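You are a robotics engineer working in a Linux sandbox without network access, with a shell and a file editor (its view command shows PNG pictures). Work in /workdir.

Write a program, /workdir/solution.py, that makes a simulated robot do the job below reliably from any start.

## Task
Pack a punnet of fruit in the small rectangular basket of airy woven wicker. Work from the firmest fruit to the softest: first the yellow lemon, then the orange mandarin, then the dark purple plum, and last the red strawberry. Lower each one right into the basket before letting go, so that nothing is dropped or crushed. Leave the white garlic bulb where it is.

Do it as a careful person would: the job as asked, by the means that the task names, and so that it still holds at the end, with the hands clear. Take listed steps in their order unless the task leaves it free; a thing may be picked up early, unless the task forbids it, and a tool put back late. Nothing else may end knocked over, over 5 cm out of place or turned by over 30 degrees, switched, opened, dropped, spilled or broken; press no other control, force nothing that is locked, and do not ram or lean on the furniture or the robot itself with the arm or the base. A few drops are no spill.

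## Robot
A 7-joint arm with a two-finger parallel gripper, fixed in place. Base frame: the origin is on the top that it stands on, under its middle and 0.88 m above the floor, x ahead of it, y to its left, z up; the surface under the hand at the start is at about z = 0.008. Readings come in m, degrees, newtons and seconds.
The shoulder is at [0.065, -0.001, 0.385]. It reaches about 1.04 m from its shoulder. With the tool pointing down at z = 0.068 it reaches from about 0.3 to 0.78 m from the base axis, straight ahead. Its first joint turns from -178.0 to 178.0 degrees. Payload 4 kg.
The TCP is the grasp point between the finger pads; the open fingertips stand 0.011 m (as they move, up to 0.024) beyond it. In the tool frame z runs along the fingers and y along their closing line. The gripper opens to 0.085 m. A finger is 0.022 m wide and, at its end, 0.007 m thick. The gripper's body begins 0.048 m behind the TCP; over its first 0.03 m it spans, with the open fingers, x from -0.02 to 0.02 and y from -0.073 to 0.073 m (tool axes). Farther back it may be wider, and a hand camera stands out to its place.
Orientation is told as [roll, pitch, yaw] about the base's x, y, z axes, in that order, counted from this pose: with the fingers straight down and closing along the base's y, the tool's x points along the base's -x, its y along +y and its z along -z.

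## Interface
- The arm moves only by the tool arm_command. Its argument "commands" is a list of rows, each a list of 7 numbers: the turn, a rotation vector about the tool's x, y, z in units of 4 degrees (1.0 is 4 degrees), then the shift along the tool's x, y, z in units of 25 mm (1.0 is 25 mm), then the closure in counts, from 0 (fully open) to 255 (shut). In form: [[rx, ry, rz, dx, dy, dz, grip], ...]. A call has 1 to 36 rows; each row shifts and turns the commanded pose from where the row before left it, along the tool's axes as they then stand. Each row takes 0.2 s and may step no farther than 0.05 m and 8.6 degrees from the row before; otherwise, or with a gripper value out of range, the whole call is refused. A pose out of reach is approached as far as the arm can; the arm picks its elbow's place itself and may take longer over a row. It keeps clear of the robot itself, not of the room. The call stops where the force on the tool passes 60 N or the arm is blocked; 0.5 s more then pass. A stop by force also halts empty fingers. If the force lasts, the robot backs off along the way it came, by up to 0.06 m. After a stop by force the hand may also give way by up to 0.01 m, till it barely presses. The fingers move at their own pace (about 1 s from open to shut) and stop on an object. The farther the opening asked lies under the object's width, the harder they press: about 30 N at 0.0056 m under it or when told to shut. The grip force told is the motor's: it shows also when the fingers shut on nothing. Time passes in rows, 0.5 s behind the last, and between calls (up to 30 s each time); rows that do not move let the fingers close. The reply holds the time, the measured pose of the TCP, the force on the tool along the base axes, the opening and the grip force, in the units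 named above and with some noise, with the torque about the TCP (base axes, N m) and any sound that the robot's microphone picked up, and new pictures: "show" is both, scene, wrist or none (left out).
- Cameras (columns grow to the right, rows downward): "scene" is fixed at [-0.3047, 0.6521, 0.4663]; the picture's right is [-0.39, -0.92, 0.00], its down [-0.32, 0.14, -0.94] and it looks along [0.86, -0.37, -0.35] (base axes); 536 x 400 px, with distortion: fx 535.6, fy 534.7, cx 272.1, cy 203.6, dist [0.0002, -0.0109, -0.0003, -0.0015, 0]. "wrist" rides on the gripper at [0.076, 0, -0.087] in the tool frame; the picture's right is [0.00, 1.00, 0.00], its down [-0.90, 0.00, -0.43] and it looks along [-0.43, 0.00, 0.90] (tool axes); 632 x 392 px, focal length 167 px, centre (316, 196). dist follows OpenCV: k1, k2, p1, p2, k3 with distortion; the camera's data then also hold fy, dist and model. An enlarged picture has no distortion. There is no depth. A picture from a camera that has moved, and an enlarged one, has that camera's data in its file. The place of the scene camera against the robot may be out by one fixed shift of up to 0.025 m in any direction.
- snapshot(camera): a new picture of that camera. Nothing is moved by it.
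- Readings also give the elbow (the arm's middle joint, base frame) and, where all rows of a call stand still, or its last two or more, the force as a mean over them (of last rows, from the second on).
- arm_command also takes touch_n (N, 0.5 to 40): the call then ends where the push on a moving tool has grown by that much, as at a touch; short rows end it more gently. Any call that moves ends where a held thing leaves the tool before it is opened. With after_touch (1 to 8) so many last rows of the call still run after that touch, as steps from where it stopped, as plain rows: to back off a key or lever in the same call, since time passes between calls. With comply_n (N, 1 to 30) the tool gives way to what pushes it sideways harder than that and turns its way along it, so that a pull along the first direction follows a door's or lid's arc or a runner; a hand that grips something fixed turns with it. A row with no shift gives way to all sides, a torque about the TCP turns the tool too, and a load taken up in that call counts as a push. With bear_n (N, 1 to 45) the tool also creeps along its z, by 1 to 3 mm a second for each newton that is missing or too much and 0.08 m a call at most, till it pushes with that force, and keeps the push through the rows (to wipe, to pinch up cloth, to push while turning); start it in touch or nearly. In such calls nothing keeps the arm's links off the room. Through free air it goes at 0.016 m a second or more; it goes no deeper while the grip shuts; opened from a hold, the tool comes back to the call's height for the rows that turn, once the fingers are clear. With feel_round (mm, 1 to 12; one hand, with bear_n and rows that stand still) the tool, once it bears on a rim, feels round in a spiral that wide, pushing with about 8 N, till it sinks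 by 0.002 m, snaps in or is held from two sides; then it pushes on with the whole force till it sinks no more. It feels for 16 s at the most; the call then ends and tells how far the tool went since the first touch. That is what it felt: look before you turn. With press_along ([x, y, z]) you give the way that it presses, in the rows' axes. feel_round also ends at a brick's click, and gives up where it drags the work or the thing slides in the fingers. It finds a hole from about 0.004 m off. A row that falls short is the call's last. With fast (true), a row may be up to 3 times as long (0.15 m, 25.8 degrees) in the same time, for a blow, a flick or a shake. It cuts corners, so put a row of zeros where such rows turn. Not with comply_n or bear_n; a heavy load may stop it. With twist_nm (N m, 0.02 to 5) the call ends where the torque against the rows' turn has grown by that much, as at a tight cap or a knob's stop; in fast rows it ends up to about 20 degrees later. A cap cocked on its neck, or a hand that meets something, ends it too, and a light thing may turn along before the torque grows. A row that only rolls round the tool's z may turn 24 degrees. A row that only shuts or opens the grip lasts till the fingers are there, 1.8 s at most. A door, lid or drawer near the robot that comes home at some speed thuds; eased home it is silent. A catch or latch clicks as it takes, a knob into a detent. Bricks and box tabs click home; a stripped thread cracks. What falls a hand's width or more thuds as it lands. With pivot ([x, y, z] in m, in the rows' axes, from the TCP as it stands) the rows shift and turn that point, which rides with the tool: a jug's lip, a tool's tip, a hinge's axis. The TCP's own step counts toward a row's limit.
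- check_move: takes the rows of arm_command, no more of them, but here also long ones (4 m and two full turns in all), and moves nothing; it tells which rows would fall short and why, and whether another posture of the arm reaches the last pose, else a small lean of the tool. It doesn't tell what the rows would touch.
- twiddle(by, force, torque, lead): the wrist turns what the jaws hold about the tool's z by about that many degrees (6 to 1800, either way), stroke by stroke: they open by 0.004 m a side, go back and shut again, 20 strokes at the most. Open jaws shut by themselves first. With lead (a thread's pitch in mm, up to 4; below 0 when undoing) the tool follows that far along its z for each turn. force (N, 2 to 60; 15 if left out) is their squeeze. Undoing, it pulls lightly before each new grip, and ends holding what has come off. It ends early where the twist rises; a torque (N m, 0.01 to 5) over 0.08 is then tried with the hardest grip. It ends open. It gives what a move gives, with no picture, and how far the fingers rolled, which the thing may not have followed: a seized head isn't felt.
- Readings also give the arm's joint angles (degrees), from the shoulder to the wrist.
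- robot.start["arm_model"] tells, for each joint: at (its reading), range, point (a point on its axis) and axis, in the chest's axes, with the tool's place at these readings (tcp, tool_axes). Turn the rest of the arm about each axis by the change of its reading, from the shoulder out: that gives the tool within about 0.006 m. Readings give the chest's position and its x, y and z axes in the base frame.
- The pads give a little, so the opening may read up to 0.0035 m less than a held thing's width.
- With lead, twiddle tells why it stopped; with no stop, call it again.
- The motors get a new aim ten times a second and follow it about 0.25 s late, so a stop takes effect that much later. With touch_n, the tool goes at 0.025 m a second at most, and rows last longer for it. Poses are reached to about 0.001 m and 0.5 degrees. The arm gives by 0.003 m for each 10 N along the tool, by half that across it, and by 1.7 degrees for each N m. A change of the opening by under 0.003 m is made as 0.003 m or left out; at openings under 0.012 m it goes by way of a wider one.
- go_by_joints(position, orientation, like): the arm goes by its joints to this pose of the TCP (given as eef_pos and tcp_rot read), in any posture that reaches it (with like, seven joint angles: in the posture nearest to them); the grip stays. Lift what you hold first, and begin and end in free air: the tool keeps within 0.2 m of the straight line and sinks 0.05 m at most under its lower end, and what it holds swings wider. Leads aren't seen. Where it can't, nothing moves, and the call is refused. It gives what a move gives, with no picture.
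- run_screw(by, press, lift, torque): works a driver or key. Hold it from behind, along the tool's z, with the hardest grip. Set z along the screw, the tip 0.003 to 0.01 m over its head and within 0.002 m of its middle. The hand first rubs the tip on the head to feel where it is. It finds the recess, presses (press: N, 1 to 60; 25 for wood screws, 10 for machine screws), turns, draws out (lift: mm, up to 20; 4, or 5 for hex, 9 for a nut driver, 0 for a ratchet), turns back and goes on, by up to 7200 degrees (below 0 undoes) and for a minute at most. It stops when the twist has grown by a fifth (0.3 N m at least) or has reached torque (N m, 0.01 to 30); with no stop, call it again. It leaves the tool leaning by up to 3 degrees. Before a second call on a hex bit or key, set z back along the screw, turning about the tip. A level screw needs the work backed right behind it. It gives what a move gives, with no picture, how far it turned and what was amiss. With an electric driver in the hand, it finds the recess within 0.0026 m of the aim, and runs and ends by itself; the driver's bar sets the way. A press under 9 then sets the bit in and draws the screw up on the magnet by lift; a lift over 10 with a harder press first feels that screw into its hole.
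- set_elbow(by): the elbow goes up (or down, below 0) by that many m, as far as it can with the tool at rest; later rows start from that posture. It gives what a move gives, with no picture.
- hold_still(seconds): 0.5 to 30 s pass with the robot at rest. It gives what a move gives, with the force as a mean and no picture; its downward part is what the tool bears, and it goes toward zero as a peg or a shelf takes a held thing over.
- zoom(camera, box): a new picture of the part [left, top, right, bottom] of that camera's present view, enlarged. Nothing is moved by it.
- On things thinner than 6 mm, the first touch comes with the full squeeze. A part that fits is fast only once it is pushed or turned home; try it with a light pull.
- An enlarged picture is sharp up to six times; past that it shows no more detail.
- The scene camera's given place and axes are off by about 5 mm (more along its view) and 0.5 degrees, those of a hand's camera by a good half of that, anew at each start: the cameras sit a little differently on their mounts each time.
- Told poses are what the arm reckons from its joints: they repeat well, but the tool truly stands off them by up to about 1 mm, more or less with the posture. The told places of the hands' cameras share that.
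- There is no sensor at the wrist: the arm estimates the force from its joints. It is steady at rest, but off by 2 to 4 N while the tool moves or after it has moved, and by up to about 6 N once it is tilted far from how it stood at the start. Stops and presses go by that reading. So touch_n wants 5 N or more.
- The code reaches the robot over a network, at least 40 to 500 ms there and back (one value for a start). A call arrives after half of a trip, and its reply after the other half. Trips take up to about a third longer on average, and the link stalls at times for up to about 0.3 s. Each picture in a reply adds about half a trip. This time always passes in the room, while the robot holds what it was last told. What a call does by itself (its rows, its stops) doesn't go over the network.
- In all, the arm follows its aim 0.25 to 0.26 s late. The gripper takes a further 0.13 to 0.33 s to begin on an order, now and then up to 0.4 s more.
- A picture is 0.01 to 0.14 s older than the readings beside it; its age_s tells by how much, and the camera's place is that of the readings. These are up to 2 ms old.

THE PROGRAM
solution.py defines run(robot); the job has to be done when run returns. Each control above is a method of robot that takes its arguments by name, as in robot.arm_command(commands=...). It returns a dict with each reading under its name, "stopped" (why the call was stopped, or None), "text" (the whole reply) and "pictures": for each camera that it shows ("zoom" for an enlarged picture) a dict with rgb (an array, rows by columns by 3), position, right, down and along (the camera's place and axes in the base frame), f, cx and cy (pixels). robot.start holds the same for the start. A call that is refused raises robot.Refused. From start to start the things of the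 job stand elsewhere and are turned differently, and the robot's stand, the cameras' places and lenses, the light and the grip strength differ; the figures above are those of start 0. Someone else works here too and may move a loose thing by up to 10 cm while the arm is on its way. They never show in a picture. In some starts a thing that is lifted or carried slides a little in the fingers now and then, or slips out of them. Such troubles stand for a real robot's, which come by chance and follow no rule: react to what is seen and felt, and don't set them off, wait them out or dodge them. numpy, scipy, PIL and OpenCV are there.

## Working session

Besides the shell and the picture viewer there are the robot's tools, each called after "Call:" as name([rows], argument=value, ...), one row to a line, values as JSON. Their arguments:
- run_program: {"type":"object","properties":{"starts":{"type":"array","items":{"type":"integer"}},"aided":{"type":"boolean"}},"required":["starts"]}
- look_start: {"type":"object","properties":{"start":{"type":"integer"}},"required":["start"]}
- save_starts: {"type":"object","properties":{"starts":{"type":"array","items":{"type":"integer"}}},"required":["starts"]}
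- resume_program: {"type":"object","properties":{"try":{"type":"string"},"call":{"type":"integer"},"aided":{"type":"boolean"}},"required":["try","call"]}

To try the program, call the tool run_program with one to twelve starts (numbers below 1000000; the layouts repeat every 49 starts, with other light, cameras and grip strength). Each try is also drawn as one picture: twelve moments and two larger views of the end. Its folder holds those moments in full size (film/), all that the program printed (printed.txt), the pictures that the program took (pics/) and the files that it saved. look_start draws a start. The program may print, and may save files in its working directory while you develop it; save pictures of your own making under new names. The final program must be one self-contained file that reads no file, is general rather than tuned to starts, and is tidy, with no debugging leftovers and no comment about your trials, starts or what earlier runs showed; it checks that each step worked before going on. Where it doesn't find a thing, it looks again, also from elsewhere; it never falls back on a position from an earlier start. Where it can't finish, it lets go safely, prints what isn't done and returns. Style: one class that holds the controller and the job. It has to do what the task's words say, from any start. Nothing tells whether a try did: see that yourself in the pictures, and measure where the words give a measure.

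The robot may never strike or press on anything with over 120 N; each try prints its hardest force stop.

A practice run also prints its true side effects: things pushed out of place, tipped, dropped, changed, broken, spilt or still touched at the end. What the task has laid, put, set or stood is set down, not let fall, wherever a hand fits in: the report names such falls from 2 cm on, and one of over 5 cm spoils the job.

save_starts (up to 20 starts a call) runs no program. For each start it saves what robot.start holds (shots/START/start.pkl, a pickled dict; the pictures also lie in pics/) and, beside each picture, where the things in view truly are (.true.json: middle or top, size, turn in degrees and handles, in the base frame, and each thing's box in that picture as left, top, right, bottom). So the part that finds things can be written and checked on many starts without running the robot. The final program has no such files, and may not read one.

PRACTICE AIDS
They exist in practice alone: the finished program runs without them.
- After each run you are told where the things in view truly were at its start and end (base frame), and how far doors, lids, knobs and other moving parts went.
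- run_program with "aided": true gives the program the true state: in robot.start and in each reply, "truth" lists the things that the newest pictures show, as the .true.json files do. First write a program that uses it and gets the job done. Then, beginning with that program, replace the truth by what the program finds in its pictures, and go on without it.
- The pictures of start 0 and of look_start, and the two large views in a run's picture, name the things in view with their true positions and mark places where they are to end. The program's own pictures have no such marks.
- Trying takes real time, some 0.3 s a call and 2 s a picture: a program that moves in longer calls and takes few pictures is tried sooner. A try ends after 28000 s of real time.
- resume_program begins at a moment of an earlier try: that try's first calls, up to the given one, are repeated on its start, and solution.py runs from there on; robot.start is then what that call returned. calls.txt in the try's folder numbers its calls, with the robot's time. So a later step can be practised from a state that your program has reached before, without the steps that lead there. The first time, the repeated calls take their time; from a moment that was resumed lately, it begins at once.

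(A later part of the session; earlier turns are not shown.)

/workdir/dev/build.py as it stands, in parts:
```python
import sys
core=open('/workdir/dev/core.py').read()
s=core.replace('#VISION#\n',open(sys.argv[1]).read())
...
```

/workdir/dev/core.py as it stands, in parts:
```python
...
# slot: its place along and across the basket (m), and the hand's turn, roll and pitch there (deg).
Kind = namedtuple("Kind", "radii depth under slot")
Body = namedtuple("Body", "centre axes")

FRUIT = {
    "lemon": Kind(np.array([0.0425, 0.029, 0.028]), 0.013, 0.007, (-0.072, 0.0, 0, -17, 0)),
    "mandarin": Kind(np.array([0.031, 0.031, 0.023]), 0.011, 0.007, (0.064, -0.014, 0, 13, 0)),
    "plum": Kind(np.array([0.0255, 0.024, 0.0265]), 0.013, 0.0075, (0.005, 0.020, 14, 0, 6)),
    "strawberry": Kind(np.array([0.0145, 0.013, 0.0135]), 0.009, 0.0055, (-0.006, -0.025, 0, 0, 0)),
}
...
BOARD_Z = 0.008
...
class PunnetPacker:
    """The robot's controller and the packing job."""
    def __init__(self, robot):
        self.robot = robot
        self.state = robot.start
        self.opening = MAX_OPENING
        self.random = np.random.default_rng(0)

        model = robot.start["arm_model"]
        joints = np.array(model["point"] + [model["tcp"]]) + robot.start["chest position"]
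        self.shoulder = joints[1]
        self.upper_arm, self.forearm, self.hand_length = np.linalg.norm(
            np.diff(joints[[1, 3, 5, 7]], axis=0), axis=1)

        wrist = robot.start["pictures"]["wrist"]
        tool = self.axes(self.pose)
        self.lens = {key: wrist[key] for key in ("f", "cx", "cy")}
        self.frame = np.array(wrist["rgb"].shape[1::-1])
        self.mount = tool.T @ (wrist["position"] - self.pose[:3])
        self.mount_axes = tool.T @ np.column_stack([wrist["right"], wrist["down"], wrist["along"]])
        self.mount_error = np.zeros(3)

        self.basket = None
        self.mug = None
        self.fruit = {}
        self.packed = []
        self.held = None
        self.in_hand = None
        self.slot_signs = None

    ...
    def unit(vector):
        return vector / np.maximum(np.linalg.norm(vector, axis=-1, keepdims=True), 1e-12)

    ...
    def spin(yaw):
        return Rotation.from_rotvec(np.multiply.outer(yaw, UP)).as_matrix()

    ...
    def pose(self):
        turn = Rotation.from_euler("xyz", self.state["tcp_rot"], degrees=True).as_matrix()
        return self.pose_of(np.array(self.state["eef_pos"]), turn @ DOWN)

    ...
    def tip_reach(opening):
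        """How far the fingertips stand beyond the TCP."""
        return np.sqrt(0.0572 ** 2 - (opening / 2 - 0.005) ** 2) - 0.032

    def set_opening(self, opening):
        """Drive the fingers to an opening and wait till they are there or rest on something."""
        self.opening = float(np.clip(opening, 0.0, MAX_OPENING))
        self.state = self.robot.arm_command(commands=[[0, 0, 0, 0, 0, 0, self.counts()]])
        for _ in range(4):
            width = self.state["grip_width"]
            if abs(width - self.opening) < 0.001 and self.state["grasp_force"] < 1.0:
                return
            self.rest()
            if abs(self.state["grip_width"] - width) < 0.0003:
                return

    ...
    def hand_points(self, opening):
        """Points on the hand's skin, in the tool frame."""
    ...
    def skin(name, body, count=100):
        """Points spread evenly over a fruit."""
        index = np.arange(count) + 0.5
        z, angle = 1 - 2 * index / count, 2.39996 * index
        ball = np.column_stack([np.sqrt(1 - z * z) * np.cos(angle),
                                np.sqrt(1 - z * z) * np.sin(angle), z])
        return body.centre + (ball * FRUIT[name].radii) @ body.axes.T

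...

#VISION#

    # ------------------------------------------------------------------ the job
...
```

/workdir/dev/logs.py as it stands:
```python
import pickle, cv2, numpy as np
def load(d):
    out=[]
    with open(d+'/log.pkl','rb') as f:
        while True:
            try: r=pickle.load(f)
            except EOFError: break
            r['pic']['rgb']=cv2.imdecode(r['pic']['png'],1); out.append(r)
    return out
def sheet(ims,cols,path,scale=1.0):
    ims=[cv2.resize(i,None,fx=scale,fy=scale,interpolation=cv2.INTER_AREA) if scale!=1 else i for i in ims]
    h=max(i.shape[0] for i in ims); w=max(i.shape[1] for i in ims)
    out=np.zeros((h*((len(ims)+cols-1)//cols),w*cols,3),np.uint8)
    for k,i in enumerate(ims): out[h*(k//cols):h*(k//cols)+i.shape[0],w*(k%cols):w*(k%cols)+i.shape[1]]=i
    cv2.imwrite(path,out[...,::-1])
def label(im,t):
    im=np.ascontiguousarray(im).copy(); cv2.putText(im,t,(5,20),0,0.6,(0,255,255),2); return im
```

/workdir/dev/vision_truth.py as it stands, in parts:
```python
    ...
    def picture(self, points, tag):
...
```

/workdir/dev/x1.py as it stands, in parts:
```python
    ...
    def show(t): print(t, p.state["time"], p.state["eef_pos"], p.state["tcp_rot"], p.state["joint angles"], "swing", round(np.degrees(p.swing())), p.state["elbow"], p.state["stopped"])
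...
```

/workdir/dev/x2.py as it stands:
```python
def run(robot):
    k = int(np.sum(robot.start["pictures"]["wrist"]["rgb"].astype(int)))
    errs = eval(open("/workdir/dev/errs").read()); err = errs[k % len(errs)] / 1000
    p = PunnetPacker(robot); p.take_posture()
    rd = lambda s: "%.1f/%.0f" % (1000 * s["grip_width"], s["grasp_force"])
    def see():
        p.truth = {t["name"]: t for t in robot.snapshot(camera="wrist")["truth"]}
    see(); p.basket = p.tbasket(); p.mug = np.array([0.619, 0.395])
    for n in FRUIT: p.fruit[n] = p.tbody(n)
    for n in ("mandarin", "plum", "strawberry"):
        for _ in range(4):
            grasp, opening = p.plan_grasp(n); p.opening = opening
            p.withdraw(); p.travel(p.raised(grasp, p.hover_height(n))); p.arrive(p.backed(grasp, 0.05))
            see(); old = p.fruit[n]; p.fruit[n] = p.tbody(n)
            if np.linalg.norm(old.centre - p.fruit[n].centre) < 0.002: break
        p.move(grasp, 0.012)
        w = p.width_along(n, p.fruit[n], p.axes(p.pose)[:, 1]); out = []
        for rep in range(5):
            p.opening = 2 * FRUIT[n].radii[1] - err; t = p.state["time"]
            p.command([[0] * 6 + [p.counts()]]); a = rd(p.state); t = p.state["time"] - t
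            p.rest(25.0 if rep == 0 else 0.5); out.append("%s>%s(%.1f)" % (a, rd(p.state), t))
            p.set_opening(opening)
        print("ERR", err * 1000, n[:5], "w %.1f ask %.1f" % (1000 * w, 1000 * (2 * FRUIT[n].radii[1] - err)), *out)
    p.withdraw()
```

View /workdir/pics/m.png

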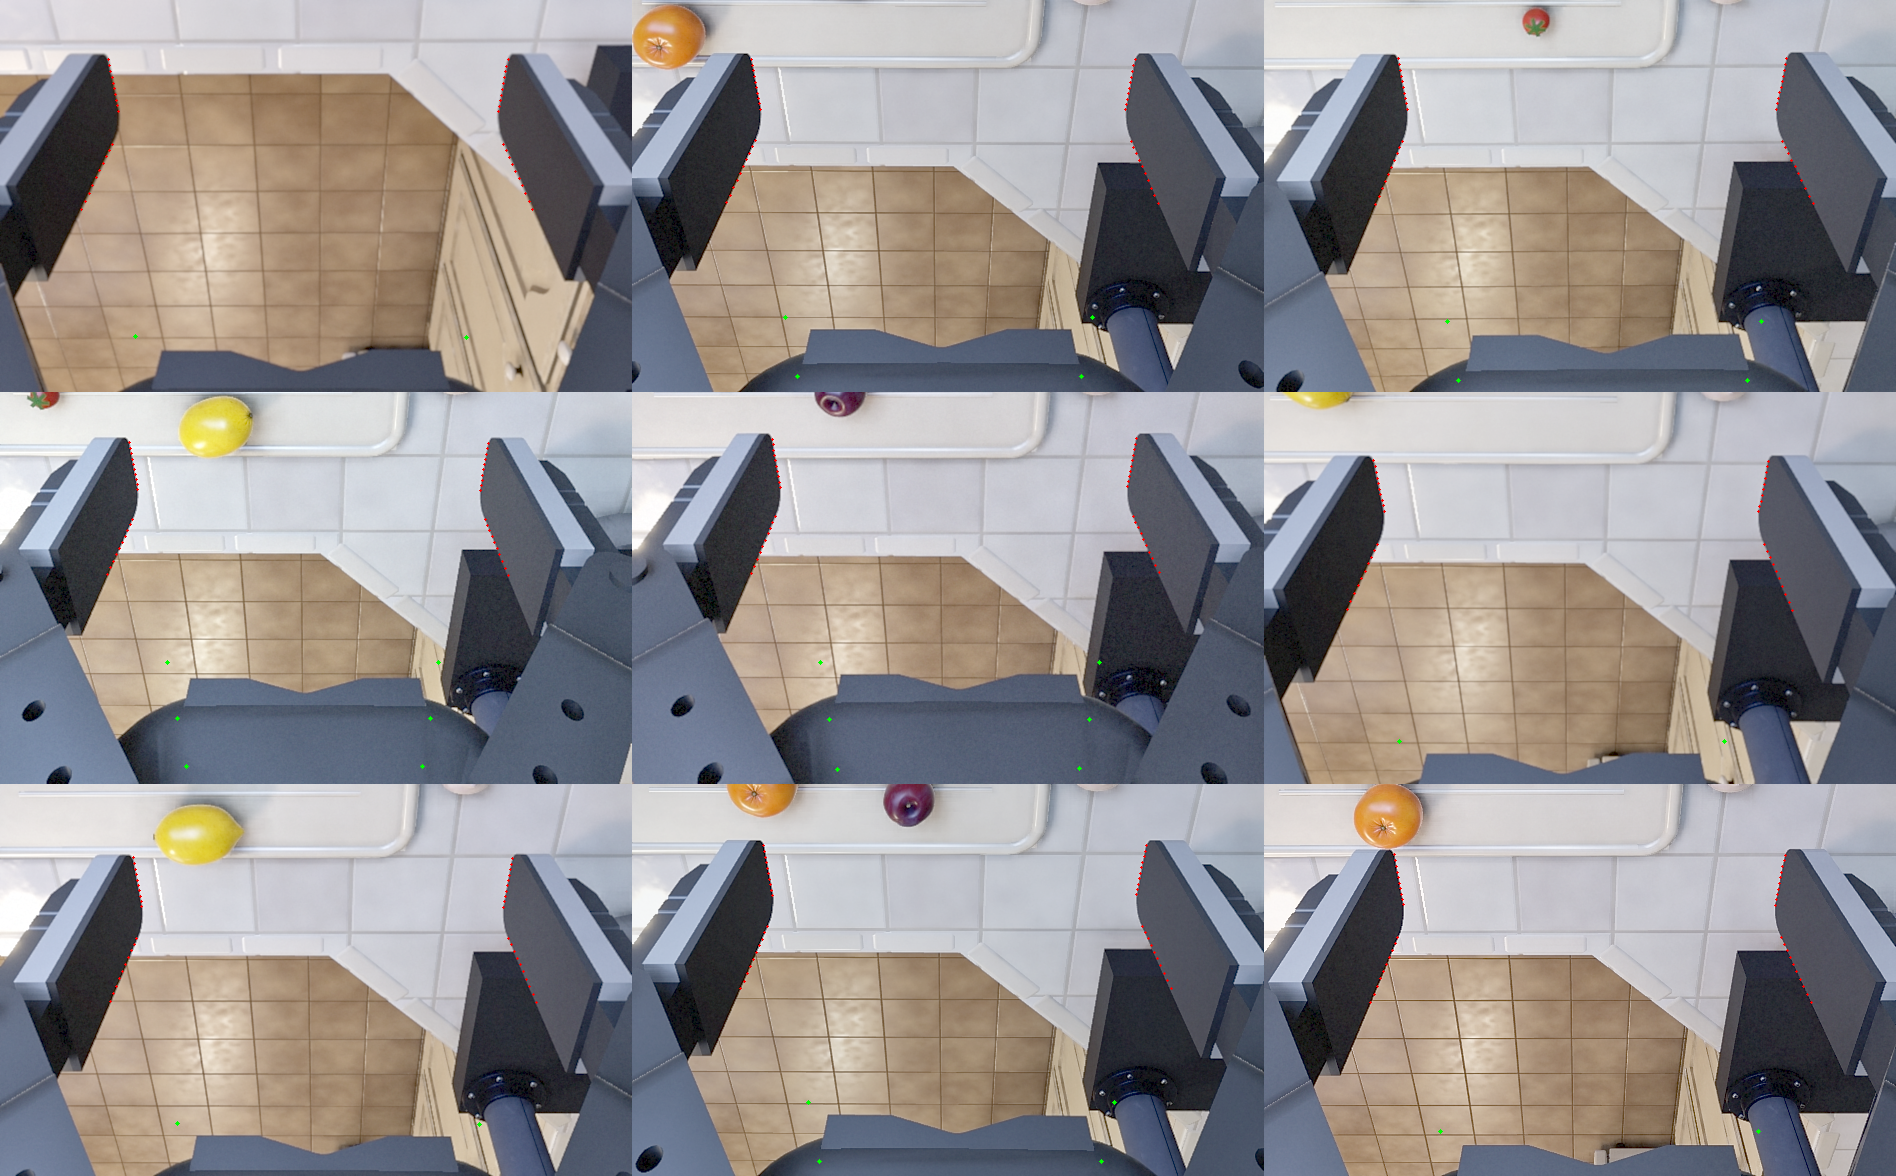

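```bash
cd /workdir; cat > dev/vision.py <<'E'
    # ------------------------------------------------------------------ pictures

    @staticmethod
    def corners(half):
        return np.array([(x, y, z) for x in (-1, 1) for y in (-1, 1) for z in (-1, 1)]) * half

    @staticmethod
    def project(view, points):
        """The pixels at which points show."""
        seen = (points - view.origin) @ view.axes
        return view.focal * seen[..., :2] / np.maximum(seen[..., 2:], 0.005) + view.centre

    @staticmethod
    def sample(image, pixels):
        """An image's values at these pixels; not a number outside it."""
        spots = pixels.reshape(-1, pixels.shape[-2], 2).astype(np.float32)
        values = cv2.remap(image, spots, None, cv2.INTER_LINEAR, borderValue=(np.nan,) * 4)
        return values.reshape(pixels.shape[:-1] + image.shape[2:])

    def photograph(self, points=None):
        """A picture from the hand's camera, enlarged to frame the points if any are given."""
        if points is None:
            return self.view_of(self.robot.snapshot(camera="wrist")["pictures"]["wrist"])
        wide, tool = self.first_view, self.axes(self.pose)
        pixels = self.project(wide, (points - self.pose[:3]) @ tool)
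        frame = np.array(wide.rgb.shape[1::-1])
        low = np.clip(pixels.min(0), 0, frame - 40)
        box = np.r_[low, np.clip(pixels.max(0), low + 40, frame)].astype(int).tolist()
        return self.view_of(self.robot.zoom(camera="wrist", box=box)["pictures"]["zoom"])

    def view_of(self, picture):
        """A picture with its camera's data, and which of its pixels the hand covers."""
        tool = self.axes(self.pose)
        view = View(picture["rgb"].astype(np.float32),
                    picture["position"] + tool @ self.mount_error,
                    np.column_stack([picture["right"], picture["down"], picture["along"]]),
                    picture["f"], np.array([picture["cx"], picture["cy"]]) - 0.5,
                    np.zeros(picture["rgb"].shape[:2], np.uint8))
        hand = self.hand_points(self.state["grip_width"])
        hand = hand[(np.abs(hand[:, 0]) < 0.02) & (hand[:, 2] > -0.09)]
        palm = self.corners([0.02, 0.07, 0.025]) - [0.0, 0.0, 0.072]
        for side in (-1, 1):
            finger = hand[side * hand[:, 1] > 0]
            pad = finger[:, 2] > finger[:, 2].max() - 0.044
            knuckle = finger[:, 2] < finger[:, 2].max() - 0.036
            for part in (finger[pad], finger[knuckle], palm):
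                self.cover(view, self.pose[:3] + part @ tool.T)
        return view

    def cover(self, view, points):
        """Mark the part of a picture that a convex thing covers."""
        pixels = np.clip(self.project(view, points), -5000, 5000).astype(np.int32)
        hull = cv2.convexHull(pixels)
        cv2.fillConvexPoly(view.covered, hull, 1)
        cv2.polylines(view.covered, [hull], True, 1, max(int(0.02 * view.focal), 1))

    @staticmethod
    def uncovered(view, image):
        return np.where(view.covered, np.nan, image).astype(np.float32)

    @staticmethod
    def blur(image, sigma):
        return cv2.GaussianBlur(image, (0, 0), sigma)

    @staticmethod
    def level_grid(middle, half, step, level, heading=0.0):
        """Points on a level plane, in rows and columns round the middle."""
        along, across = np.meshgrid(*[np.arange(-round(size / step), round(size / step) + 1) * step
                                      for size in half], indexing="ij")
        cos, sin = np.cos(heading), np.sin(heading)
        return np.stack([middle[0] + cos * along - sin * across,
                         middle[1] + sin * along + cos * across, np.full(along.shape, level)], -1)

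    def calibrate(self):
        """Find how the camera truly sits on the hand, from the edges of the open finger pads."""
        half, tip = self.state["grip_width"] / 2, self.tip_reach(self.state["grip_width"])
        ends = [(x, y, tip) for x in np.linspace(-0.007, 0.007, 10) for y in (-half, half)]
        sides = [(-0.011, y, tip - up) for up in np.linspace(0.006, 0.023, 10) for y in (-half, half)]
        tool = self.axes(self.pose)
        points = self.pose[:3] + np.array(ends + sides) @ tool.T
        outward = np.repeat([tool[:, 2], -tool[:, 0]], 20, axis=0)
        view = self.photograph(points[:, None].repeat(8, 1).reshape(-1, 3)
                               + np.tile(self.corners(0.012), (40, 1)))
        best = np.zeros(3)
        for step, reach in ((0.0012, 12), (0.0004, 4), (0.0001, 5)):
            light = np.sqrt(self.blur(view.rgb.mean(2), max(5 * step * view.focal, 1.0)) + 10)
            steps = np.arange(-reach, reach + 1) * step
            errors = best + np.stack(np.meshgrid(steps, steps, steps), -1).reshape(-1, 3)
            shifted = points - (errors @ tool.T)[:, None]
            outside, inside = (self.sample(light, self.project(view, shifted + way * outward))
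                               for way in (max(step, 0.0004), -max(step, 0.0004)))
            contrast = np.nan_to_num(outside - inside).reshape(len(errors), 2, 10, 2).mean(2)
            score = np.sqrt(np.maximum(contrast, 0)).mean((1, 2))
            best = errors[np.argmax(score)]
        self.mount_error = best
        return contrast[np.argmax(score)].min()

    # ------------------------------------------------------------------ finding the fruit

    def colour_map(self, view, name):
        """One where a picture has the fruit's colour, else zero."""
        hue, saturation, value = cv2.split(cv2.cvtColor(self.blur(view.rgb, 1.0), cv2.COLOR_RGB2HSV))
        match = np.zeros(hue.shape, bool)
        for first, last in FRUIT[name].hues:
            match |= (hue - first) % 360 < last - first
        return (match & (saturation > FRUIT[name].saturation) & (saturation * value > 3)).astype(np.float32)

    def spot_fruit(self, view, name, middle, half):
        """Where a patch of the fruit's colour and size lies within the area, and how well it fits."""
        radii = FRUIT[name].radii
        step = radii[1] / 10
        grid = self.level_grid(middle, np.add(half, 2 * radii[0]), step, BOARD_Z + radii[2])
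        colour = self.sample(self.uncovered(view, self.colour_map(view, name)), self.project(view, grid))
        seen = np.isfinite(colour).astype(np.float32)
        colour = np.nan_to_num(colour)
        distance = np.hypot(*np.mgrid[-30:31, -30:31]) * step
        shares = []
        for zone in (distance < radii[1], np.abs(distance - 1.75 * radii[0]) < 0.25 * radii[0]):
            zone = zone.astype(np.float32) / zone.sum()
            visible = cv2.filter2D(seen, -1, zone, borderType=cv2.BORDER_CONSTANT)
            shares.append(cv2.filter2D(colour, -1, zone, borderType=cv2.BORDER_CONSTANT)
                          / np.maximum(visible, 0.75))
        score = self.blur(shares[0] - 2 * shares[1], 2.0)
        score[np.any(np.abs(grid[..., :2] - middle[:2]) > half, axis=-1)] = 0
        best = np.unravel_index(np.argmax(score), score.shape)
        near = np.linalg.norm(grid - grid[best], axis=-1) < 1.3 * radii[0]
        spread = np.cov(grid[near][:, :2].T, aweights=colour[near] + 1e-6)
        heading = 0.5 * np.arctan2(2 * spread[0, 1], spread[0, 0] - spread[1, 1])
        return Body(grid[best], self.spin(heading)), score[best]

    @staticmethod
    def miss(name, body, origins, rays):
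        """How far sight lines pass outside a fruit's skin."""
        shrink = body.axes / FRUIT[name].radii
        start, way = (origins - body.centre) @ shrink, rays @ shrink
        nearest = start - way * (np.sum(start * way, -1) / np.sum(way * way, -1))[:, None]
        size = np.linalg.norm(nearest, axis=-1)
        return (size - 1) * size / np.linalg.norm(nearest / FRUIT[name].radii, axis=-1)

    def trace_fruit(self, view, name, body, reach):
        """Sight lines along the fruit's edge, sought within reach of its expected outline."""
        stretch = body.axes * FRUIT[name].radii
        eye = np.linalg.solve(stretch, view.origin - body.centre)
        first = self.unit(np.cross(eye, [0.3, 0.8, 0.1]))
        angles = np.linspace(0, 2 * np.pi, 72, endpoint=False)[:, None]
        ring = np.cos(angles) * first + np.sin(angles) * np.cross(self.unit(eye), first)
        ring = eye / (eye @ eye) + np.sqrt(1 - 1 / (eye @ eye)) * ring
        outward = self.unit(ring @ np.linalg.inv(stretch))
        offsets = np.linspace(-reach, reach, 41)
        points = (body.centre + ring @ stretch.T)[:, None] + offsets[:, None] * outward[:, None]

        pixel = np.linalg.norm(view.origin - body.centre) / view.focal
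        root = np.sqrt(self.blur(view.rgb, max(0.7, reach / 15 / pixel)) + 4)
        vivid = self.uncovered(view, root.max(2) - 2 * root.min(2))
        span = max(pixel, 0.0005, reach / 10) * outward[:, None]
        edges = (self.sample(vivid, self.project(view, points - span))
                 - self.sample(vivid, self.project(view, points + span)))
        clear = np.isfinite(edges[:, 12:29]).all(1)
        edges = np.nan_to_num(edges)
        peaks = np.argmax(edges * (1 - 0.5 * (offsets / reach) ** 2), axis=1)
        lines = np.arange(len(points))
        weights = np.clip(edges[lines, peaks] / 2.0, 0, 1) * clear * (peaks % 40 > 0)
        return np.column_stack([np.tile(view.origin, (len(lines), 1)),
                                self.unit(points[lines, peaks] - view.origin), weights])

    def fit_fruit(self, view, name, guess, doubt, earlier=()):
        """The fruit's place and turn from its outlines, given a guess and its doubt along each axis."""
        def body_at(change):
            return Body(guess.centre + change[:3], self.spin(change[3]) @ guess.axes)

        def errors(change, lines):
            misses = self.miss(name, body_at(change), lines[:, :3], lines[:, 3:6]) / 0.001
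            soft = misses / (1 + misses ** 2) ** 0.25
            return np.r_[0.5 * lines[:, 6] * soft, change[:3] / doubt, 0.1 * change[3]]

        change = np.zeros(4)
        for reach in (0.008, 0.005, 0.003):
            outline = self.trace_fruit(view, name, body_at(change), reach)
            change = least_squares(errors, change, x_scale=[0.001, 0.001, 0.001, 0.2],
                                   args=(np.vstack([outline, *earlier]),), max_nfev=20).x
        close = np.abs(self.miss(name, body_at(change), outline[:, :3], outline[:, 3:6])) < 0.002
        return body_at(change), outline, np.mean(close * outline[:, 6])
E
python3 - <<'E'
s=open('/workdir/dev/core.py').read()
s=s.replace('''Kind = namedtuple("Kind", "radii depth under slot")
Body = namedtuple("Body", "centre axes")
''','''Kind = namedtuple("Kind", "radii hues saturation depth under slot")
Body = namedtuple("Body", "centre axes")
View = namedtuple("View", "rgb origin axes focal centre covered")
''')
s=s.replace('0.028]), 0.013','0.028]), [(34, 62)], 0.55, 0.013').replace('0.023]), 0.011','0.023]), [(10, 31)], 0.6, 0.011').replace('0.0265]), 0.013','0.0265]), [(255, 355)], 0.35, 0.013').replace('0.0135]), 0.009','0.0135]), [(-8, 11), (60, 140)], 0.5, 0.009')
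s=s.replace('''        wrist = robot.start["pictures"]["wrist"]
        tool = self.axes(self.pose)
        self.lens = {key: wrist[key] for key in ("f", "cx", "cy")}
        self.frame = np.array(wrist["rgb"].shape[1::-1])
        self.mount = tool.T @ (wrist["position"] - self.pose[:3])
        self.mount_axes = tool.T @ np.column_stack([wrist["right"], wrist["down"], wrist["along"]])
        self.mount_error = np.zeros(3)
''','''        self.mount_error = np.zeros(3)
        tool, view = self.axes(self.pose), self.view_of(robot.start["pictures"]["wrist"])
        self.first_view = view._replace(origin=(view.origin - self.pose[:3]) @ tool,
                                        axes=tool.T @ view.axes)
''')
open('/workdir/dev/core.py','w').write(s)
E
cat > dev/off.py <<'E'
import sys,glob,pickle,types,time; sys.path.insert(0,'/workdir/dev')
from logs import *
src=open('/workdir/dev/core.py').read().replace('#VISION#\n',open('/workdir/dev/vision.py').read())
M=types.ModuleType('sol'); exec(compile(src,'sol','exec'),M.__dict__)
open('/tmp/sol.py','w').write(src)
dirs=sorted(glob.glob('/workdir/runs/022_*')+glob.glob('/workdir/runs/011_*')+['/workdir/runs/009_start0'])
class Fake:
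    Refused=ValueError
    def __init__(s,start): s.start=start
    def zoom(s,**k): return {'pictures':{'zoom':s.pic}}
    def snapshot(s,**k): return {'pictures':{'wrist':s.pic}}
ST=pickle.load(open('/workdir/shots/0/start.pkl','rb'))
def packer(L):
    P=M.PunnetPacker(Fake(ST))
    r=[r for r in L if r['tag']=='cal'][0]; at(P,r); P.calq=P.calibrate(); return P
def at(P,r):
    P.state=r['state']; P.robot.pic=r['pic']; P.held=r['held']; P.opening=r['opening']
    P.in_hand=r['in_hand'] and M.Body(*r['in_hand'])
    return P.view_of(r['pic'])
def truth(r): return {t['name']:t for t in r['truth']}
def yaw(b): return np.degrees(np.arctan2(b.axes[1,0],b.axes[0,0]))
def w90(a): return (a+90)%180-90
np.set_printoptions(suppress=True,linewidth=200,precision=1)
E
cat > dev/x7.py <<'E'
from off import *
import collections
E=collections.defaultdict(list); SP=collections.defaultdict(list)
for d in dirs:
    L=load(d); t0=time.time(); P=packer(L); print(d[-12:],P.mount_error*1000,round(P.calq,2),round(time.time()-t0,2))
    for r in L:
        tag,_,name=r['tag'].partition(':')
        if tag in('survey','wide'):
            v=at(P,r); T=truth(r)
            for n in M.FRUIT:
                b,s=P.spot_fruit(v,n,np.array([.45,.35]),np.array([.27,.45]))
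                if n not in T: continue
                e0=(b.centre-T[n]['centre'])*1000
                b,o,q=P.fit_fruit(v,n,b,np.array([.02,.02,.001]))
                e=(b.centre-T[n]['centre'])*1000
                if np.abs(e).max()>6 or s<.4: print('   ',tag,n,e0,e,s,q)
                else: E[tag,n].append([*e,w90(yaw(b)-T[n]['yaw']),100*q,100*s])
        if tag.startswith('fruit'):
            v=at(P,r); T=truth(r); t=T[name]
            if tag=='fruit0': S=[]
            b,s=P.spot_fruit(v,name,np.array(t['centre'])+.004,np.array([.1,.1]))
            if S and np.linalg.norm(b.centre-prev.centre)<.009: b=b._replace(axes=prev.axes)
            else: S=[]
            b,o,q=P.fit_fruit(v,name,b,np.array([.02,.02,.002]),S); S.append(o); prev=b
            e=(b.centre-t['centre'])*1000@P.spin(P.pose[5])
            if np.abs(e).max()>4 or s<.4: print('   ',r['tag'],e,s,q)
            E[tag,name].append([*e,w90(yaw(b)-t['yaw']),100*q,100*s])
for k in sorted(E,key=lambda k:k[::-1]):
    a=np.array(E[k]); print(k,len(a),'mean',a.mean(0),'sd',a.std(0),'min',a.min(0),'max',a.max(0))
E
python3 dev/x7.py
```

```text
s/009_start0 [-4.3  1.1  5.1] 3.16 0.13
    wide strawberry [ 150.2 -449.3    0.5] [ 153.9 -443.2    0.5] 0.1832012 0.4164572589409848
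    survey strawberry [4.6 0.5 0.5] [-0.8 -0.8  0.3] 0.33857003 0.875
    fruit0:lemon [ 4.2 -0.6 -4.9] 0.8577561 0.9583333333333334
    fruit1:lemon [ 5.2 -0.8 -5. ] 0.8860932 0.9583333333333334
    fruit2:lemon [ 5.2 -0.7 -3.8] 0.8997239 0.75
s/011_start1 [-1.3  0.9  1.6] 0.42 0.1
    fruit1:lemon [ 1.8 -0.2 -5. ] 0.8784926 0.7222222222222222
    fruit2:lemon [ 2.  -0.1 -5.6] 0.90378726 0.9305555555555556
/011_start12 [-2.4 -2.2  2.4] 0.21 0.09
    wide strawberry [2.2 0.7 0.5] [-0.5 -0.5  0.3] 0.33316788 1.0
    fruit0:lemon [ 4.7  0.1 -4.4] 0.8608877 0.9444444444444444
    fruit1:lemon [ 5.3  0.2 -4.1] 0.86555576 0.961167511012819
    fruit2:lemon [ 5.1  0.2 -3.1] 0.8959346 0.782193609409862
/011_start18 [ 1.3  1.1 -6.6] 1.08 0.09
    wide strawberry [ 6.  -4.8  0.5] [3.2 1.2 0.3] 0.3282896 1.0
    fruit1:lemon [ 2.  -1.3 -4.7] 0.87637126 0.7083333333333334
    fruit2:lemon [ 2.1 -1.  -4. ] 0.87130916 0.75
    fruit2:mandarin [-4.1 -0.3  3.6] 0.66372937 0.8888888888888888
s/011_start3 [-0.6 -1.3 -4.9] 1.39 0.09
    wide strawberry [ 2.6 -1.7  0.5] [-0.7 -0.4  0.2] 0.23551135 1.0
    fruit1:lemon [ 2.8  0.2 -5.4] 0.88864076 0.7222222222222222
    fruit2:lemon [ 3.   0.2 -5.2] 0.88447946 0.8194444444444444
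s/011_start5 [-2.3  1.7  4.3] 0.2 0.1
    fruit0:lemon [ 5.7  0.2 -4.6] 0.8252334 0.9583333333333334
    fruit1:lemon [ 6.4  0.3 -4.1] 0.8524869 0.9612894223795997
    fruit2:lemon [ 6.4  0.3 -0.5] 0.8793077 0.7036143210199144
    fruit0:plum [ 3.1 -1.2 -4.4] 0.7684598 0.9957625501685672
s/011_start8 [ 1.9 -1.6  1.9] 0.15 0.1
    wide strawberry [-4.4 -7.2  0.5] [-4.  -2.3  0.2] 0.27407426 1.0
    fruit1:lemon [ 3.5  1.  -4.4] 0.88491786 0.6944444444444444
    fruit2:lemon [ 3.8  0.8 -5. ] 0.8846273 0.875
/022_start10 [-0.5 -1.7  1.2] 0.52 0.1
    wide strawberry [ 4.1 -6.   0.5] [-1.6 -2.7  0.3] 0.19086234 1.0
    survey strawberry [ 0.2 -4.7  0.5] [-2.3 -2.3  0.2] 0.38943303 1.0
    fruit1:lemon [ 2.7  0.1 -6. ] 0.88794243 0.75
    fruit2:lemon [ 2.8 -0.  -5.6] 0.9108517 0.875
    fruit0:plum [ 2.1  0.  -4.4] 0.7509116 1.0
    fruit1:plum [ 2.1 -0.1 -4. ] 0.77653295 0.994756645626492
/022_start11 [-0.3 -2.   3.1] -0.53 0.08
    fruit0:lemon [ 1.1 -0.6 -4.6] 0.8919752 0.7222222222222222
    fruit1:lemon [ 1.4 -0.8 -6.7] 0.88872343 0.8611111111111112
    fruit2:lemon [ 1.7 -0.6 -4.9] 0.9088038 0.8333333333333334
/022_start13 [-0.9  0.5  4.1] 0.08 0.11
    fruit0:lemon [ 5.7 -0.3 -4.3] 0.85827136 0.9861111111111112
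    fruit1:lemon [ 6.3 -0.4 -4.2] 0.86816156 0.9634950425889757
    fruit2:lemon [ 6.  -0.4 -3. ] 0.9106063 0.8344534552759595
/022_start14 [ 1.  -2.2 -3.8] 0.96 0.1
    fruit1:lemon [ 2.9  0.9 -5. ] 0.8895474 0.6944444444444444
    fruit2:lemon [ 3.2  1.  -5.1] 0.929155 0.7777777777777778
/022_start15 [-0.6 -1.9 -2.6] 0.98 0.1
    wide strawberry [  91.4 -626.3    0.5] [  94.7 -625.4    0.5] 0.4118877 0.5152511401101947
    fruit1:lemon [ 2.3 -0.5 -5.2] 0.8992868 0.6944444444444444
    fruit0:plum [ 0.8 -0.4 -4.1] 0.774667 1.0
/022_start16 [-0.8  0.1  0.8] 0.56 0.11
    wide strawberry [ 5.1 -1.5  0.5] [-0.1  0.1  0.3] 0.35157746 1.0
    fruit1:lemon [ 3.1  0.2 -5.3] 0.885165 0.7222222222222222
    fruit2:lemon [ 3.3  0.  -5.4] 0.8899995 0.8611111111111112
    fruit0:plum [ 1.5  0.1 -4.3] 0.76835907 1.0
    fruit1:plum [ 1.5 -0.1 -4.2] 0.7859562 0.9971262349022759
/022_start17 [ 3.4  0.7 -2.7] 0.4 0.1
    wide strawberry [-5.2 -4.8  0.5] [-5.1  1.1  0.3] 0.26448497 0.9166666666666666
    fruit0:lemon [ 4.7 -0.6 -4.7] 0.86216456 0.9166666666666666
    fruit1:lemon [ 5.8 -0.3 -4.8] 0.886281 0.9583333333333334
    fruit2:lemon [ 5.6 -0.3 -3.9] 0.89173377 0.7823225226667192
    fruit0:plum [ 2.7 -1.4 -4.7] 0.77423066 0.9722222222222222
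    fruit1:plum [ 2.3 -1.2 -4.9] 0.75559837 0.9434242968757948
s/022_start2 [-1.6 -0.8  4.9] 0.2 0.1
    wide strawberry [ 4.3 -0.5  0.5] [-0.8 -1.   0.3] 0.18315712 1.0
    fruit1:lemon [ 3.7  0.9 -5.1] 0.8634657 0.7361111111111112
    fruit2:lemon [ 3.9  0.7 -5.7] 0.87482125 0.9583333333333334
    fruit0:plum [ 2.8  0.1 -4.7] 0.7901029 1.0
    fruit1:plum [ 2.8 -0.1 -4.6] 0.81962633 0.9995387461450365
s/022_start4 [ 0.9 -3.8 -1.9] 0.48 0.11
    wide strawberry [  68.6 -447.8    0.5] [  69.5 -445.6    0.5] 0.32793 0.39202504522270626
    survey strawberry [1.  0.7 0.5] [-1.3 -0.8  0.3] 0.34498563 1.0
    fruit1:lemon [ 3.8 -0.8 -5.7] 0.85866326 0.875
    fruit2:lemon [ 3.5 -0.9 -4.4] 0.91271096 0.9861111111111112
s/022_start6 [-4.8 -1.3  5.8] 0.36 0.11
    wide strawberry [ 3.9 -3.3  0.5] [-0.1 -2.1  0.3] 0.28450596 1.0
    fruit1:lemon [ 2.9  0.2 -4.8] 0.87921894 0.7222222222222222
    fruit2:lemon [ 2.9  0.1 -4.6] 0.8828894 0.8888888888888888
s/022_start7 [ 1.3 -0.5 -2.4] 0.51 0.11
    wide strawberry [ -43.8 -577.2    0.5] [ -41.9 -571.8    0.5] 0.22396486 0.3994039452324311
    survey strawberry [ 1.7 -3.9  0.5] [ 1.6 -0.3  0.3] 0.37717205 0.8333333333333334
    fruit1:lemon [ 2.8 -0.2 -5.2] 0.8710025 0.7248951461580064
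    fruit2:lemon [ 2.9 -0.2 -5.1] 0.89183086 0.8333333333333334
    fruit0:plum [ 1.4  0.6 -4.6] 0.7551566 1.0
    fruit1:plum [ 1.3  0.2 -4.1] 0.74276114 0.9667189452383254
s/022_start9 [ 1.8 -1.7 -2.3] 0.61 0.12
    wide strawberry [ 1.2 -7.2  0.5] [-2.  -0.4  0.3] 0.12741539 1.0
    survey strawberry [ 1.2 -4.6  0.5] [-1.   0.2  0.3] 0.37995657 0.9305555555555556
    fruit0:lemon [ 4.7 -0.3 -4.6] 0.869662 0.875
    fruit1:lemon [ 6.2 -0.4 -5.2] 0.87808657 0.9583333333333334
    fruit2:lemon [ 6.5 -0.4 -4.7] 0.8775694 0.75
    fruit0:plum [ 2.6  0.2 -4.9] 0.7341212 0.9722222222222222
    fruit1:plum [ 2.7 -0.1 -5.7] 0.77070683 0.989292346768909
('fruit0', 'lemon') 19 mean [ 3.3  0.  -3.4 -0.4 75.2 86.6] sd [ 1.3  1.   0.9  2.1 13.1  1.8] min [ 1.1 -2.  -4.9 -3.9 62.8 82.5] max [ 5.7  2.2 -2.2  4.6 98.6 89.4]
('fruit1', 'lemon') 19 mean [ 3.7 -0.1 -5.  -0.8 81.  87.8] sd [ 1.6  0.6  0.6  0.7 11.2  1.2] min [ 1.4 -1.3 -6.7 -2.  69.4 85.2] max [ 6.4  1.  -4.1  0.5 96.3 89.9]
('fruit2', 'lemon') 19 mean [ 3.8 -0.1 -4.3 -0.9 82.7 89.5] sd [1.5 0.5 1.3 0.5 7.7 1.5] min [ 1.7 -1.  -5.7 -1.8 70.4 87.1] max [ 6.5  1.  -0.5  0.2 98.6 92.9]
('survey', 'lemon') 19 mean [-2.1  0.7 -0.5 -0.4 78.6 86.4] sd [ 1.8  1.7  0.2 10.1 11.8  1.7] min [ -4.9  -1.8  -0.7 -17.2  62.7  83.3] max [ 1.2  4.2 -0.1 19.4 98.6 89.1]
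('wide', 'lemon') 19 mean [-2.   0.6 -0.6  0.9 90.4 86.8] sd [ 1.9  1.9  0.1 11.1 10.5  2. ] min [ -5.6  -3.5  -0.7 -17.5  69.4  83.1] max [  1.8   5.1  -0.2  24.6 100.   90. ]
('fruit0', 'mandarin') 19 mean [ 1.9 -0.1 -1.  10.6 98.3 78.1] sd [ 1.2  0.8  1.4 50.4  2.9  4.4] min [ -0.7  -1.3  -3.2 -74.4  88.9  70.1] max [  3.7   2.2   2.2  85.6 100.   87.8]
('fruit1', 'mandarin') 19 mean [ 1.4 -0.   0.4 10.6 93.8 79.1] sd [ 1.4  0.7  1.6 50.4  6.2  3.9] min [ -2.3  -1.3  -2.4 -74.4  83.3  72. ] max [  3.4   2.    3.5  85.5 100.   83.9]
('fruit2', 'mandarin') 19 mean [ 0.8 -0.   1.4 10.4 81.8 76. ] sd [ 1.6  0.7  1.3 50.4  7.5  9.2] min [ -4.1  -1.2  -1.7 -74.4  69.4  52.4] max [ 2.8  1.9  3.6 85.5 95.8 88.9]
('survey', 'mandarin') 19 mean [-0.7 -0.3 -0.1 11.9 95.3 80.4] sd [ 1.8  1.5  0.1 45.7 10.9  4.1] min [ -4.3  -3.4  -0.5 -83.9  66.7  68. ] max [  3.2   2.3   0.1  87.5 100.   87.5]
('wide', 'mandarin') 19 mean [-0.9  0.1 -0.2  8.1 94.8 79.6] sd [ 1.7  1.5  0.1 45.1 11.4  6.4] min [ -4.4  -3.1  -0.5 -82.7  65.3  56.7] max [  3.    2.7   0.   83.9 100.   86.5]
('fruit0', 'plum') 19 mean [ 1.7 -0.1 -2.7 -8.  98.2 76.5] sd [ 0.8  0.7  1.8 12.   2.9  3.9] min [  0.3  -1.6  -4.9 -30.6  87.9  65.4] max [  3.1   1.5   0.4  18.7 100.   83.3]
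('fruit1', 'plum') 19 mean [  1.4  -0.1  -2.1 -10.2  96.6  77.4] sd [ 0.9  0.7  2.3 13.5  3.1  3.4] min [ -0.2  -1.5  -5.7 -37.5  88.7  69.6] max [  3.    1.4   1.5  19.2 100.   83.7]
('fruit2', 'plum') 19 mean [  1.   -0.   -0.9 -11.7  93.   70.2] sd [ 0.8  0.7  1.6 14.8  5.4  8.6] min [ -0.5  -1.4  -3.8 -44.9  79.   53.4] max [ 2.3  1.3  1.7 20.2 99.9 82.4]
('survey', 'plum') 19 mean [-0.9 -0.5 -0.8 13.3 92.5 76.2] sd [ 1.5  1.2  0.2 34.9 12.9  5.1] min [ -3.6  -2.8  -1.  -77.6  51.4  67.2] max [  1.8   1.4  -0.5  65.3 100.   84.8]
('wide', 'plum') 19 mean [-1.5 -0.2 -0.9 19.1 93.6 68.6] sd [ 1.7  1.3  0.1 36.6 13.   7.9] min [ -4.5  -3.   -1.  -48.1  50.   49.5] max [  1.8   1.7  -0.5  79.4 100.   80. ]
('fruit0', 'strawberry') 21 mean [  1.4   0.2  -1.2 -11.   99.4  69.8] sd [ 0.8  0.8  0.4 16.9  2.1  4.7] min [ -0.2  -1.2  -1.7 -37.2  90.3  58.9] max [  3.2   1.5  -0.3  21.6 100.   76.8]
('fruit1', 'strawberry') 20 mean [  1.6   0.2  -1.6 -10.9  97.9  83.1] sd [ 0.8  0.7  0.8 15.8  6.7  2.5] min [ -0.1  -0.9  -2.8 -36.9  69.4  76.8] max [  2.9   1.3  -0.   15.5 100.   86.8]
('fruit2', 'strawberry') 19 mean [  1.5   0.1  -1.3 -10.7  98.2  84.5] sd [ 0.8  0.7  1.  17.2  2.7  2.4] min [ -0.2  -0.9  -2.8 -39.1  91.7  80.2] max [  3.    1.2   0.8  18.8 100.   88. ]
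('survey', 'strawberry') 14 mean [ -0.9  -0.1   0.3 -16.5  98.5  53.7] sd [ 1.8  1.1  0.  42.3  4.1  7.1] min [ -4.1  -2.4   0.3 -88.   84.7  42.8] max [  3.2   1.4   0.4  42.9 100.   66. ]
('wide', 'strawberry') 5 mean [ -0.9   0.9   0.3 -13.9 100.   47.9] sd [ 1.4  0.8  0.  45.2  0.   2.4] min [ -2.7  -0.7   0.3 -69.1 100.   45.4] max [  1.2   1.6   0.3  53.1 100.   51.8]
```

```bash
cd /workdir; cat > dev/x8.py <<'E'
from off import *
from scipy.optimize import least_squares
import collections
D=collections.defaultdict(list)
for d in dirs:
    L=load(d); P=packer(L)
    for r in L:
        tag,_,name=r['tag'].partition(':')
        if tag.startswith('fruit'):
            v=at(P,r); T=truth(r); t=T[name]
            if t['tilt']>3: continue
            b=M.Body(np.array(t['centre']),P.spin(np.radians(t['yaw'])))
            b2,o,q=P.fit_fruit(v,name,b,np.array([.02,.02,.002]))
            o=P.trace_fruit(v,name,b2,.005)
            o=o[o[:,6]>.8]
            D[name].append((b,o,P.axes(P.pose),tag))
pickle.dump({k:[(tuple(b),o,T,t) for b,o,T,t in v] for k,v in D.items()},open('/tmp/outl.pkl','wb'))
names=list(M.FRUIT); K0=dict(M.FRUIT)
def res(x,prt=False):
    out=[]
    for i,n in enumerate(names):
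        p=x[3+7*i:10+7*i]; M.FRUIT[n]=K0[n]._replace(radii=K0[n].radii+p[:3]/1000); o2=[]
        for b,o,T,_ in D[n]:
            o2.append(1000*P.miss(n,M.Body(b.centre+b.axes@p[3:6]/1000,b.axes@P.spin(p[6])),o[:,:3]+T@x[:3]/1000,o[:,3:6]))
        o2=np.concatenate(o2); out.append(o2)
        if prt: print(n,M.FRUIT[n].radii*1000,p[3:6],np.degrees(p[6]).round(),o2.std().round(2))
    return np.r_[np.concatenate(out),x*.1]
x=least_squares(res,np.zeros(31),loss='soft_l1').x; print(x[:3]); res(x,True)
# support plots
ims=[]
for n in names:
    M.FRUIT[n]=K0[n]
    im=np.zeros((360,720,3),np.uint8)
    for b,o,T,_ in D[n]:
        sh=b.axes/K0[n].radii; s=(o[:,:3]-b.centre)@sh; w=o[:,3:6]@sh; ne=s-w*((s*w).sum(1)/(w*w).sum(1))[:,None]
        m=1000*P.miss(n,b,o[:,:3],o[:,3:6]); u=P.unit(ne)
        for uu,mm in zip(u,m):
            c=cv2.applyColorMap(np.uint8([[np.clip(128+mm*42,0,255)]]),cv2.COLORMAP_JET)[0,0][::-1].tolist()
            cv2.circle(im,(int(360+2*np.degrees(np.arctan2(uu[1],uu[0]))),int(180-2*np.degrees(np.arcsin(uu[2])))),3,c,-1)
    ims.append(label(im,n))
sheet(ims,2,'/workdir/pics/m.png')
E
python3 dev/x8.py
```

```text
[0.1 0.1 1.4]
lemon [38.5 27.8 25.9] [ 2.5 -0.  -0. ] -1.0 1.09
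mandarin [30.2 30.5 29.2] [-0.1 -0.1 -1.2] -34.0 1.05
plum [24.8 23.1 28.7] [-0.5 -0.  -1.8] -10.0 1.05
strawberry [13.5 12.4 14.4] [-0.2 -0.4 -0.4] -8.0 0.8
```

View /workdir/pics/m.png

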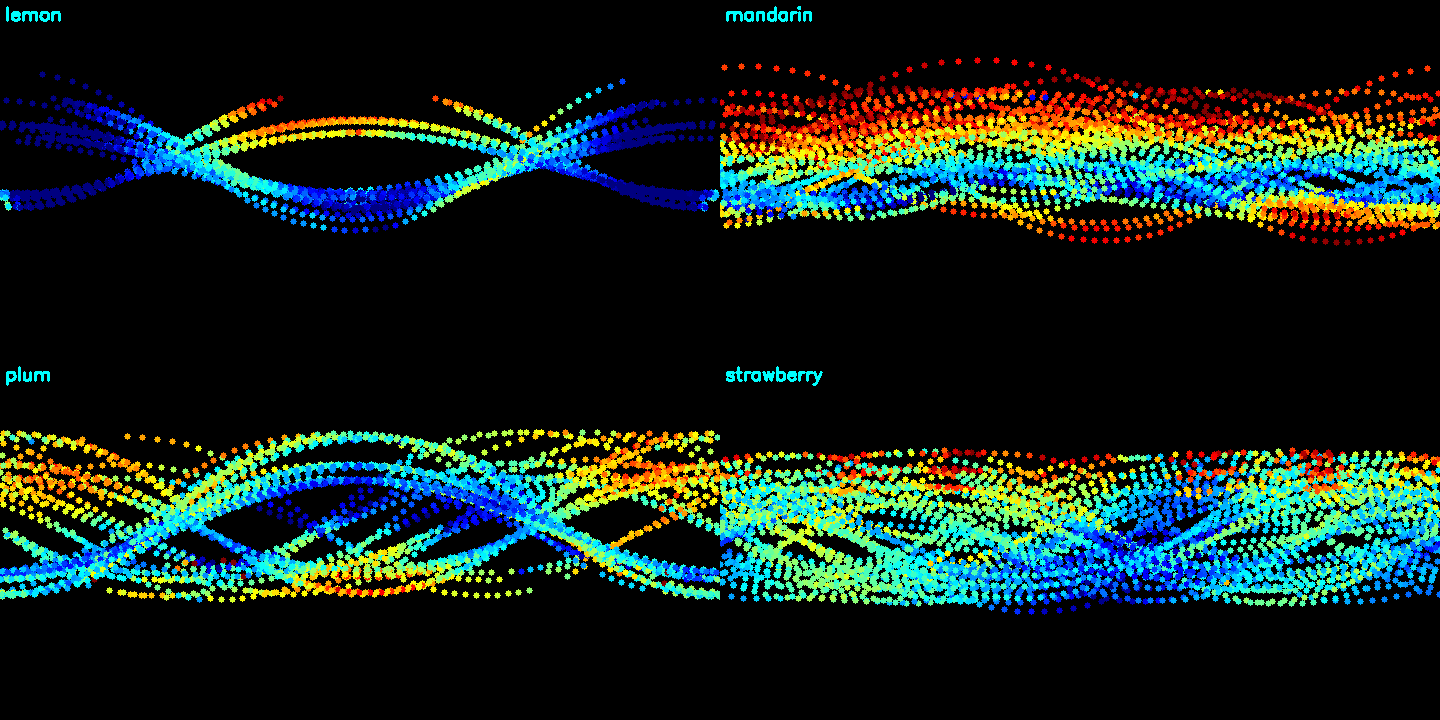

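```bash
cd /workdir; cat > dev/x9.py <<'E'
from off import *
ims=[]
for d in [dirs[i] for i in (0,4,9,12,14,17)]:
    L=load(d); P=packer(L)
    bs=[r for r in L if r['tag']=='basket']
    for r in ([r for r in L if r['tag']=='survey'][0],bs[0],bs[4],bs[11]):
        v=at(P,r); t=truth(r)['condiment basket']
        g=P.level_grid(t['centre'],[.15,.08],.00065,.07,np.radians(t['yaw']))
        im=P.sample(v.rgb,P.project(v,g)); c=P.sample(v.covered.astype(np.float32),P.project(v,g))
        im=(255*(np.nan_to_num(im)/255)**.5); im[c>.5,0]+=40
        im=np.clip(im,0,255).astype(np.uint8).transpose(1,0,2).copy()
        for a in(-1,1):
            for b in(-1,1):
                for q in((.125*a,.02*b),(.06*a,.055*b)):
                    cv2.circle(im,(round(231+q[0]/.00065),round(123+q[1]/.00065)),1,(0,255,0),-1)
        ims.append(im)
sheet(ims,4,'/workdir/pics/m.png')
E
python3 dev/x9.py
```

```text
(no output)
```

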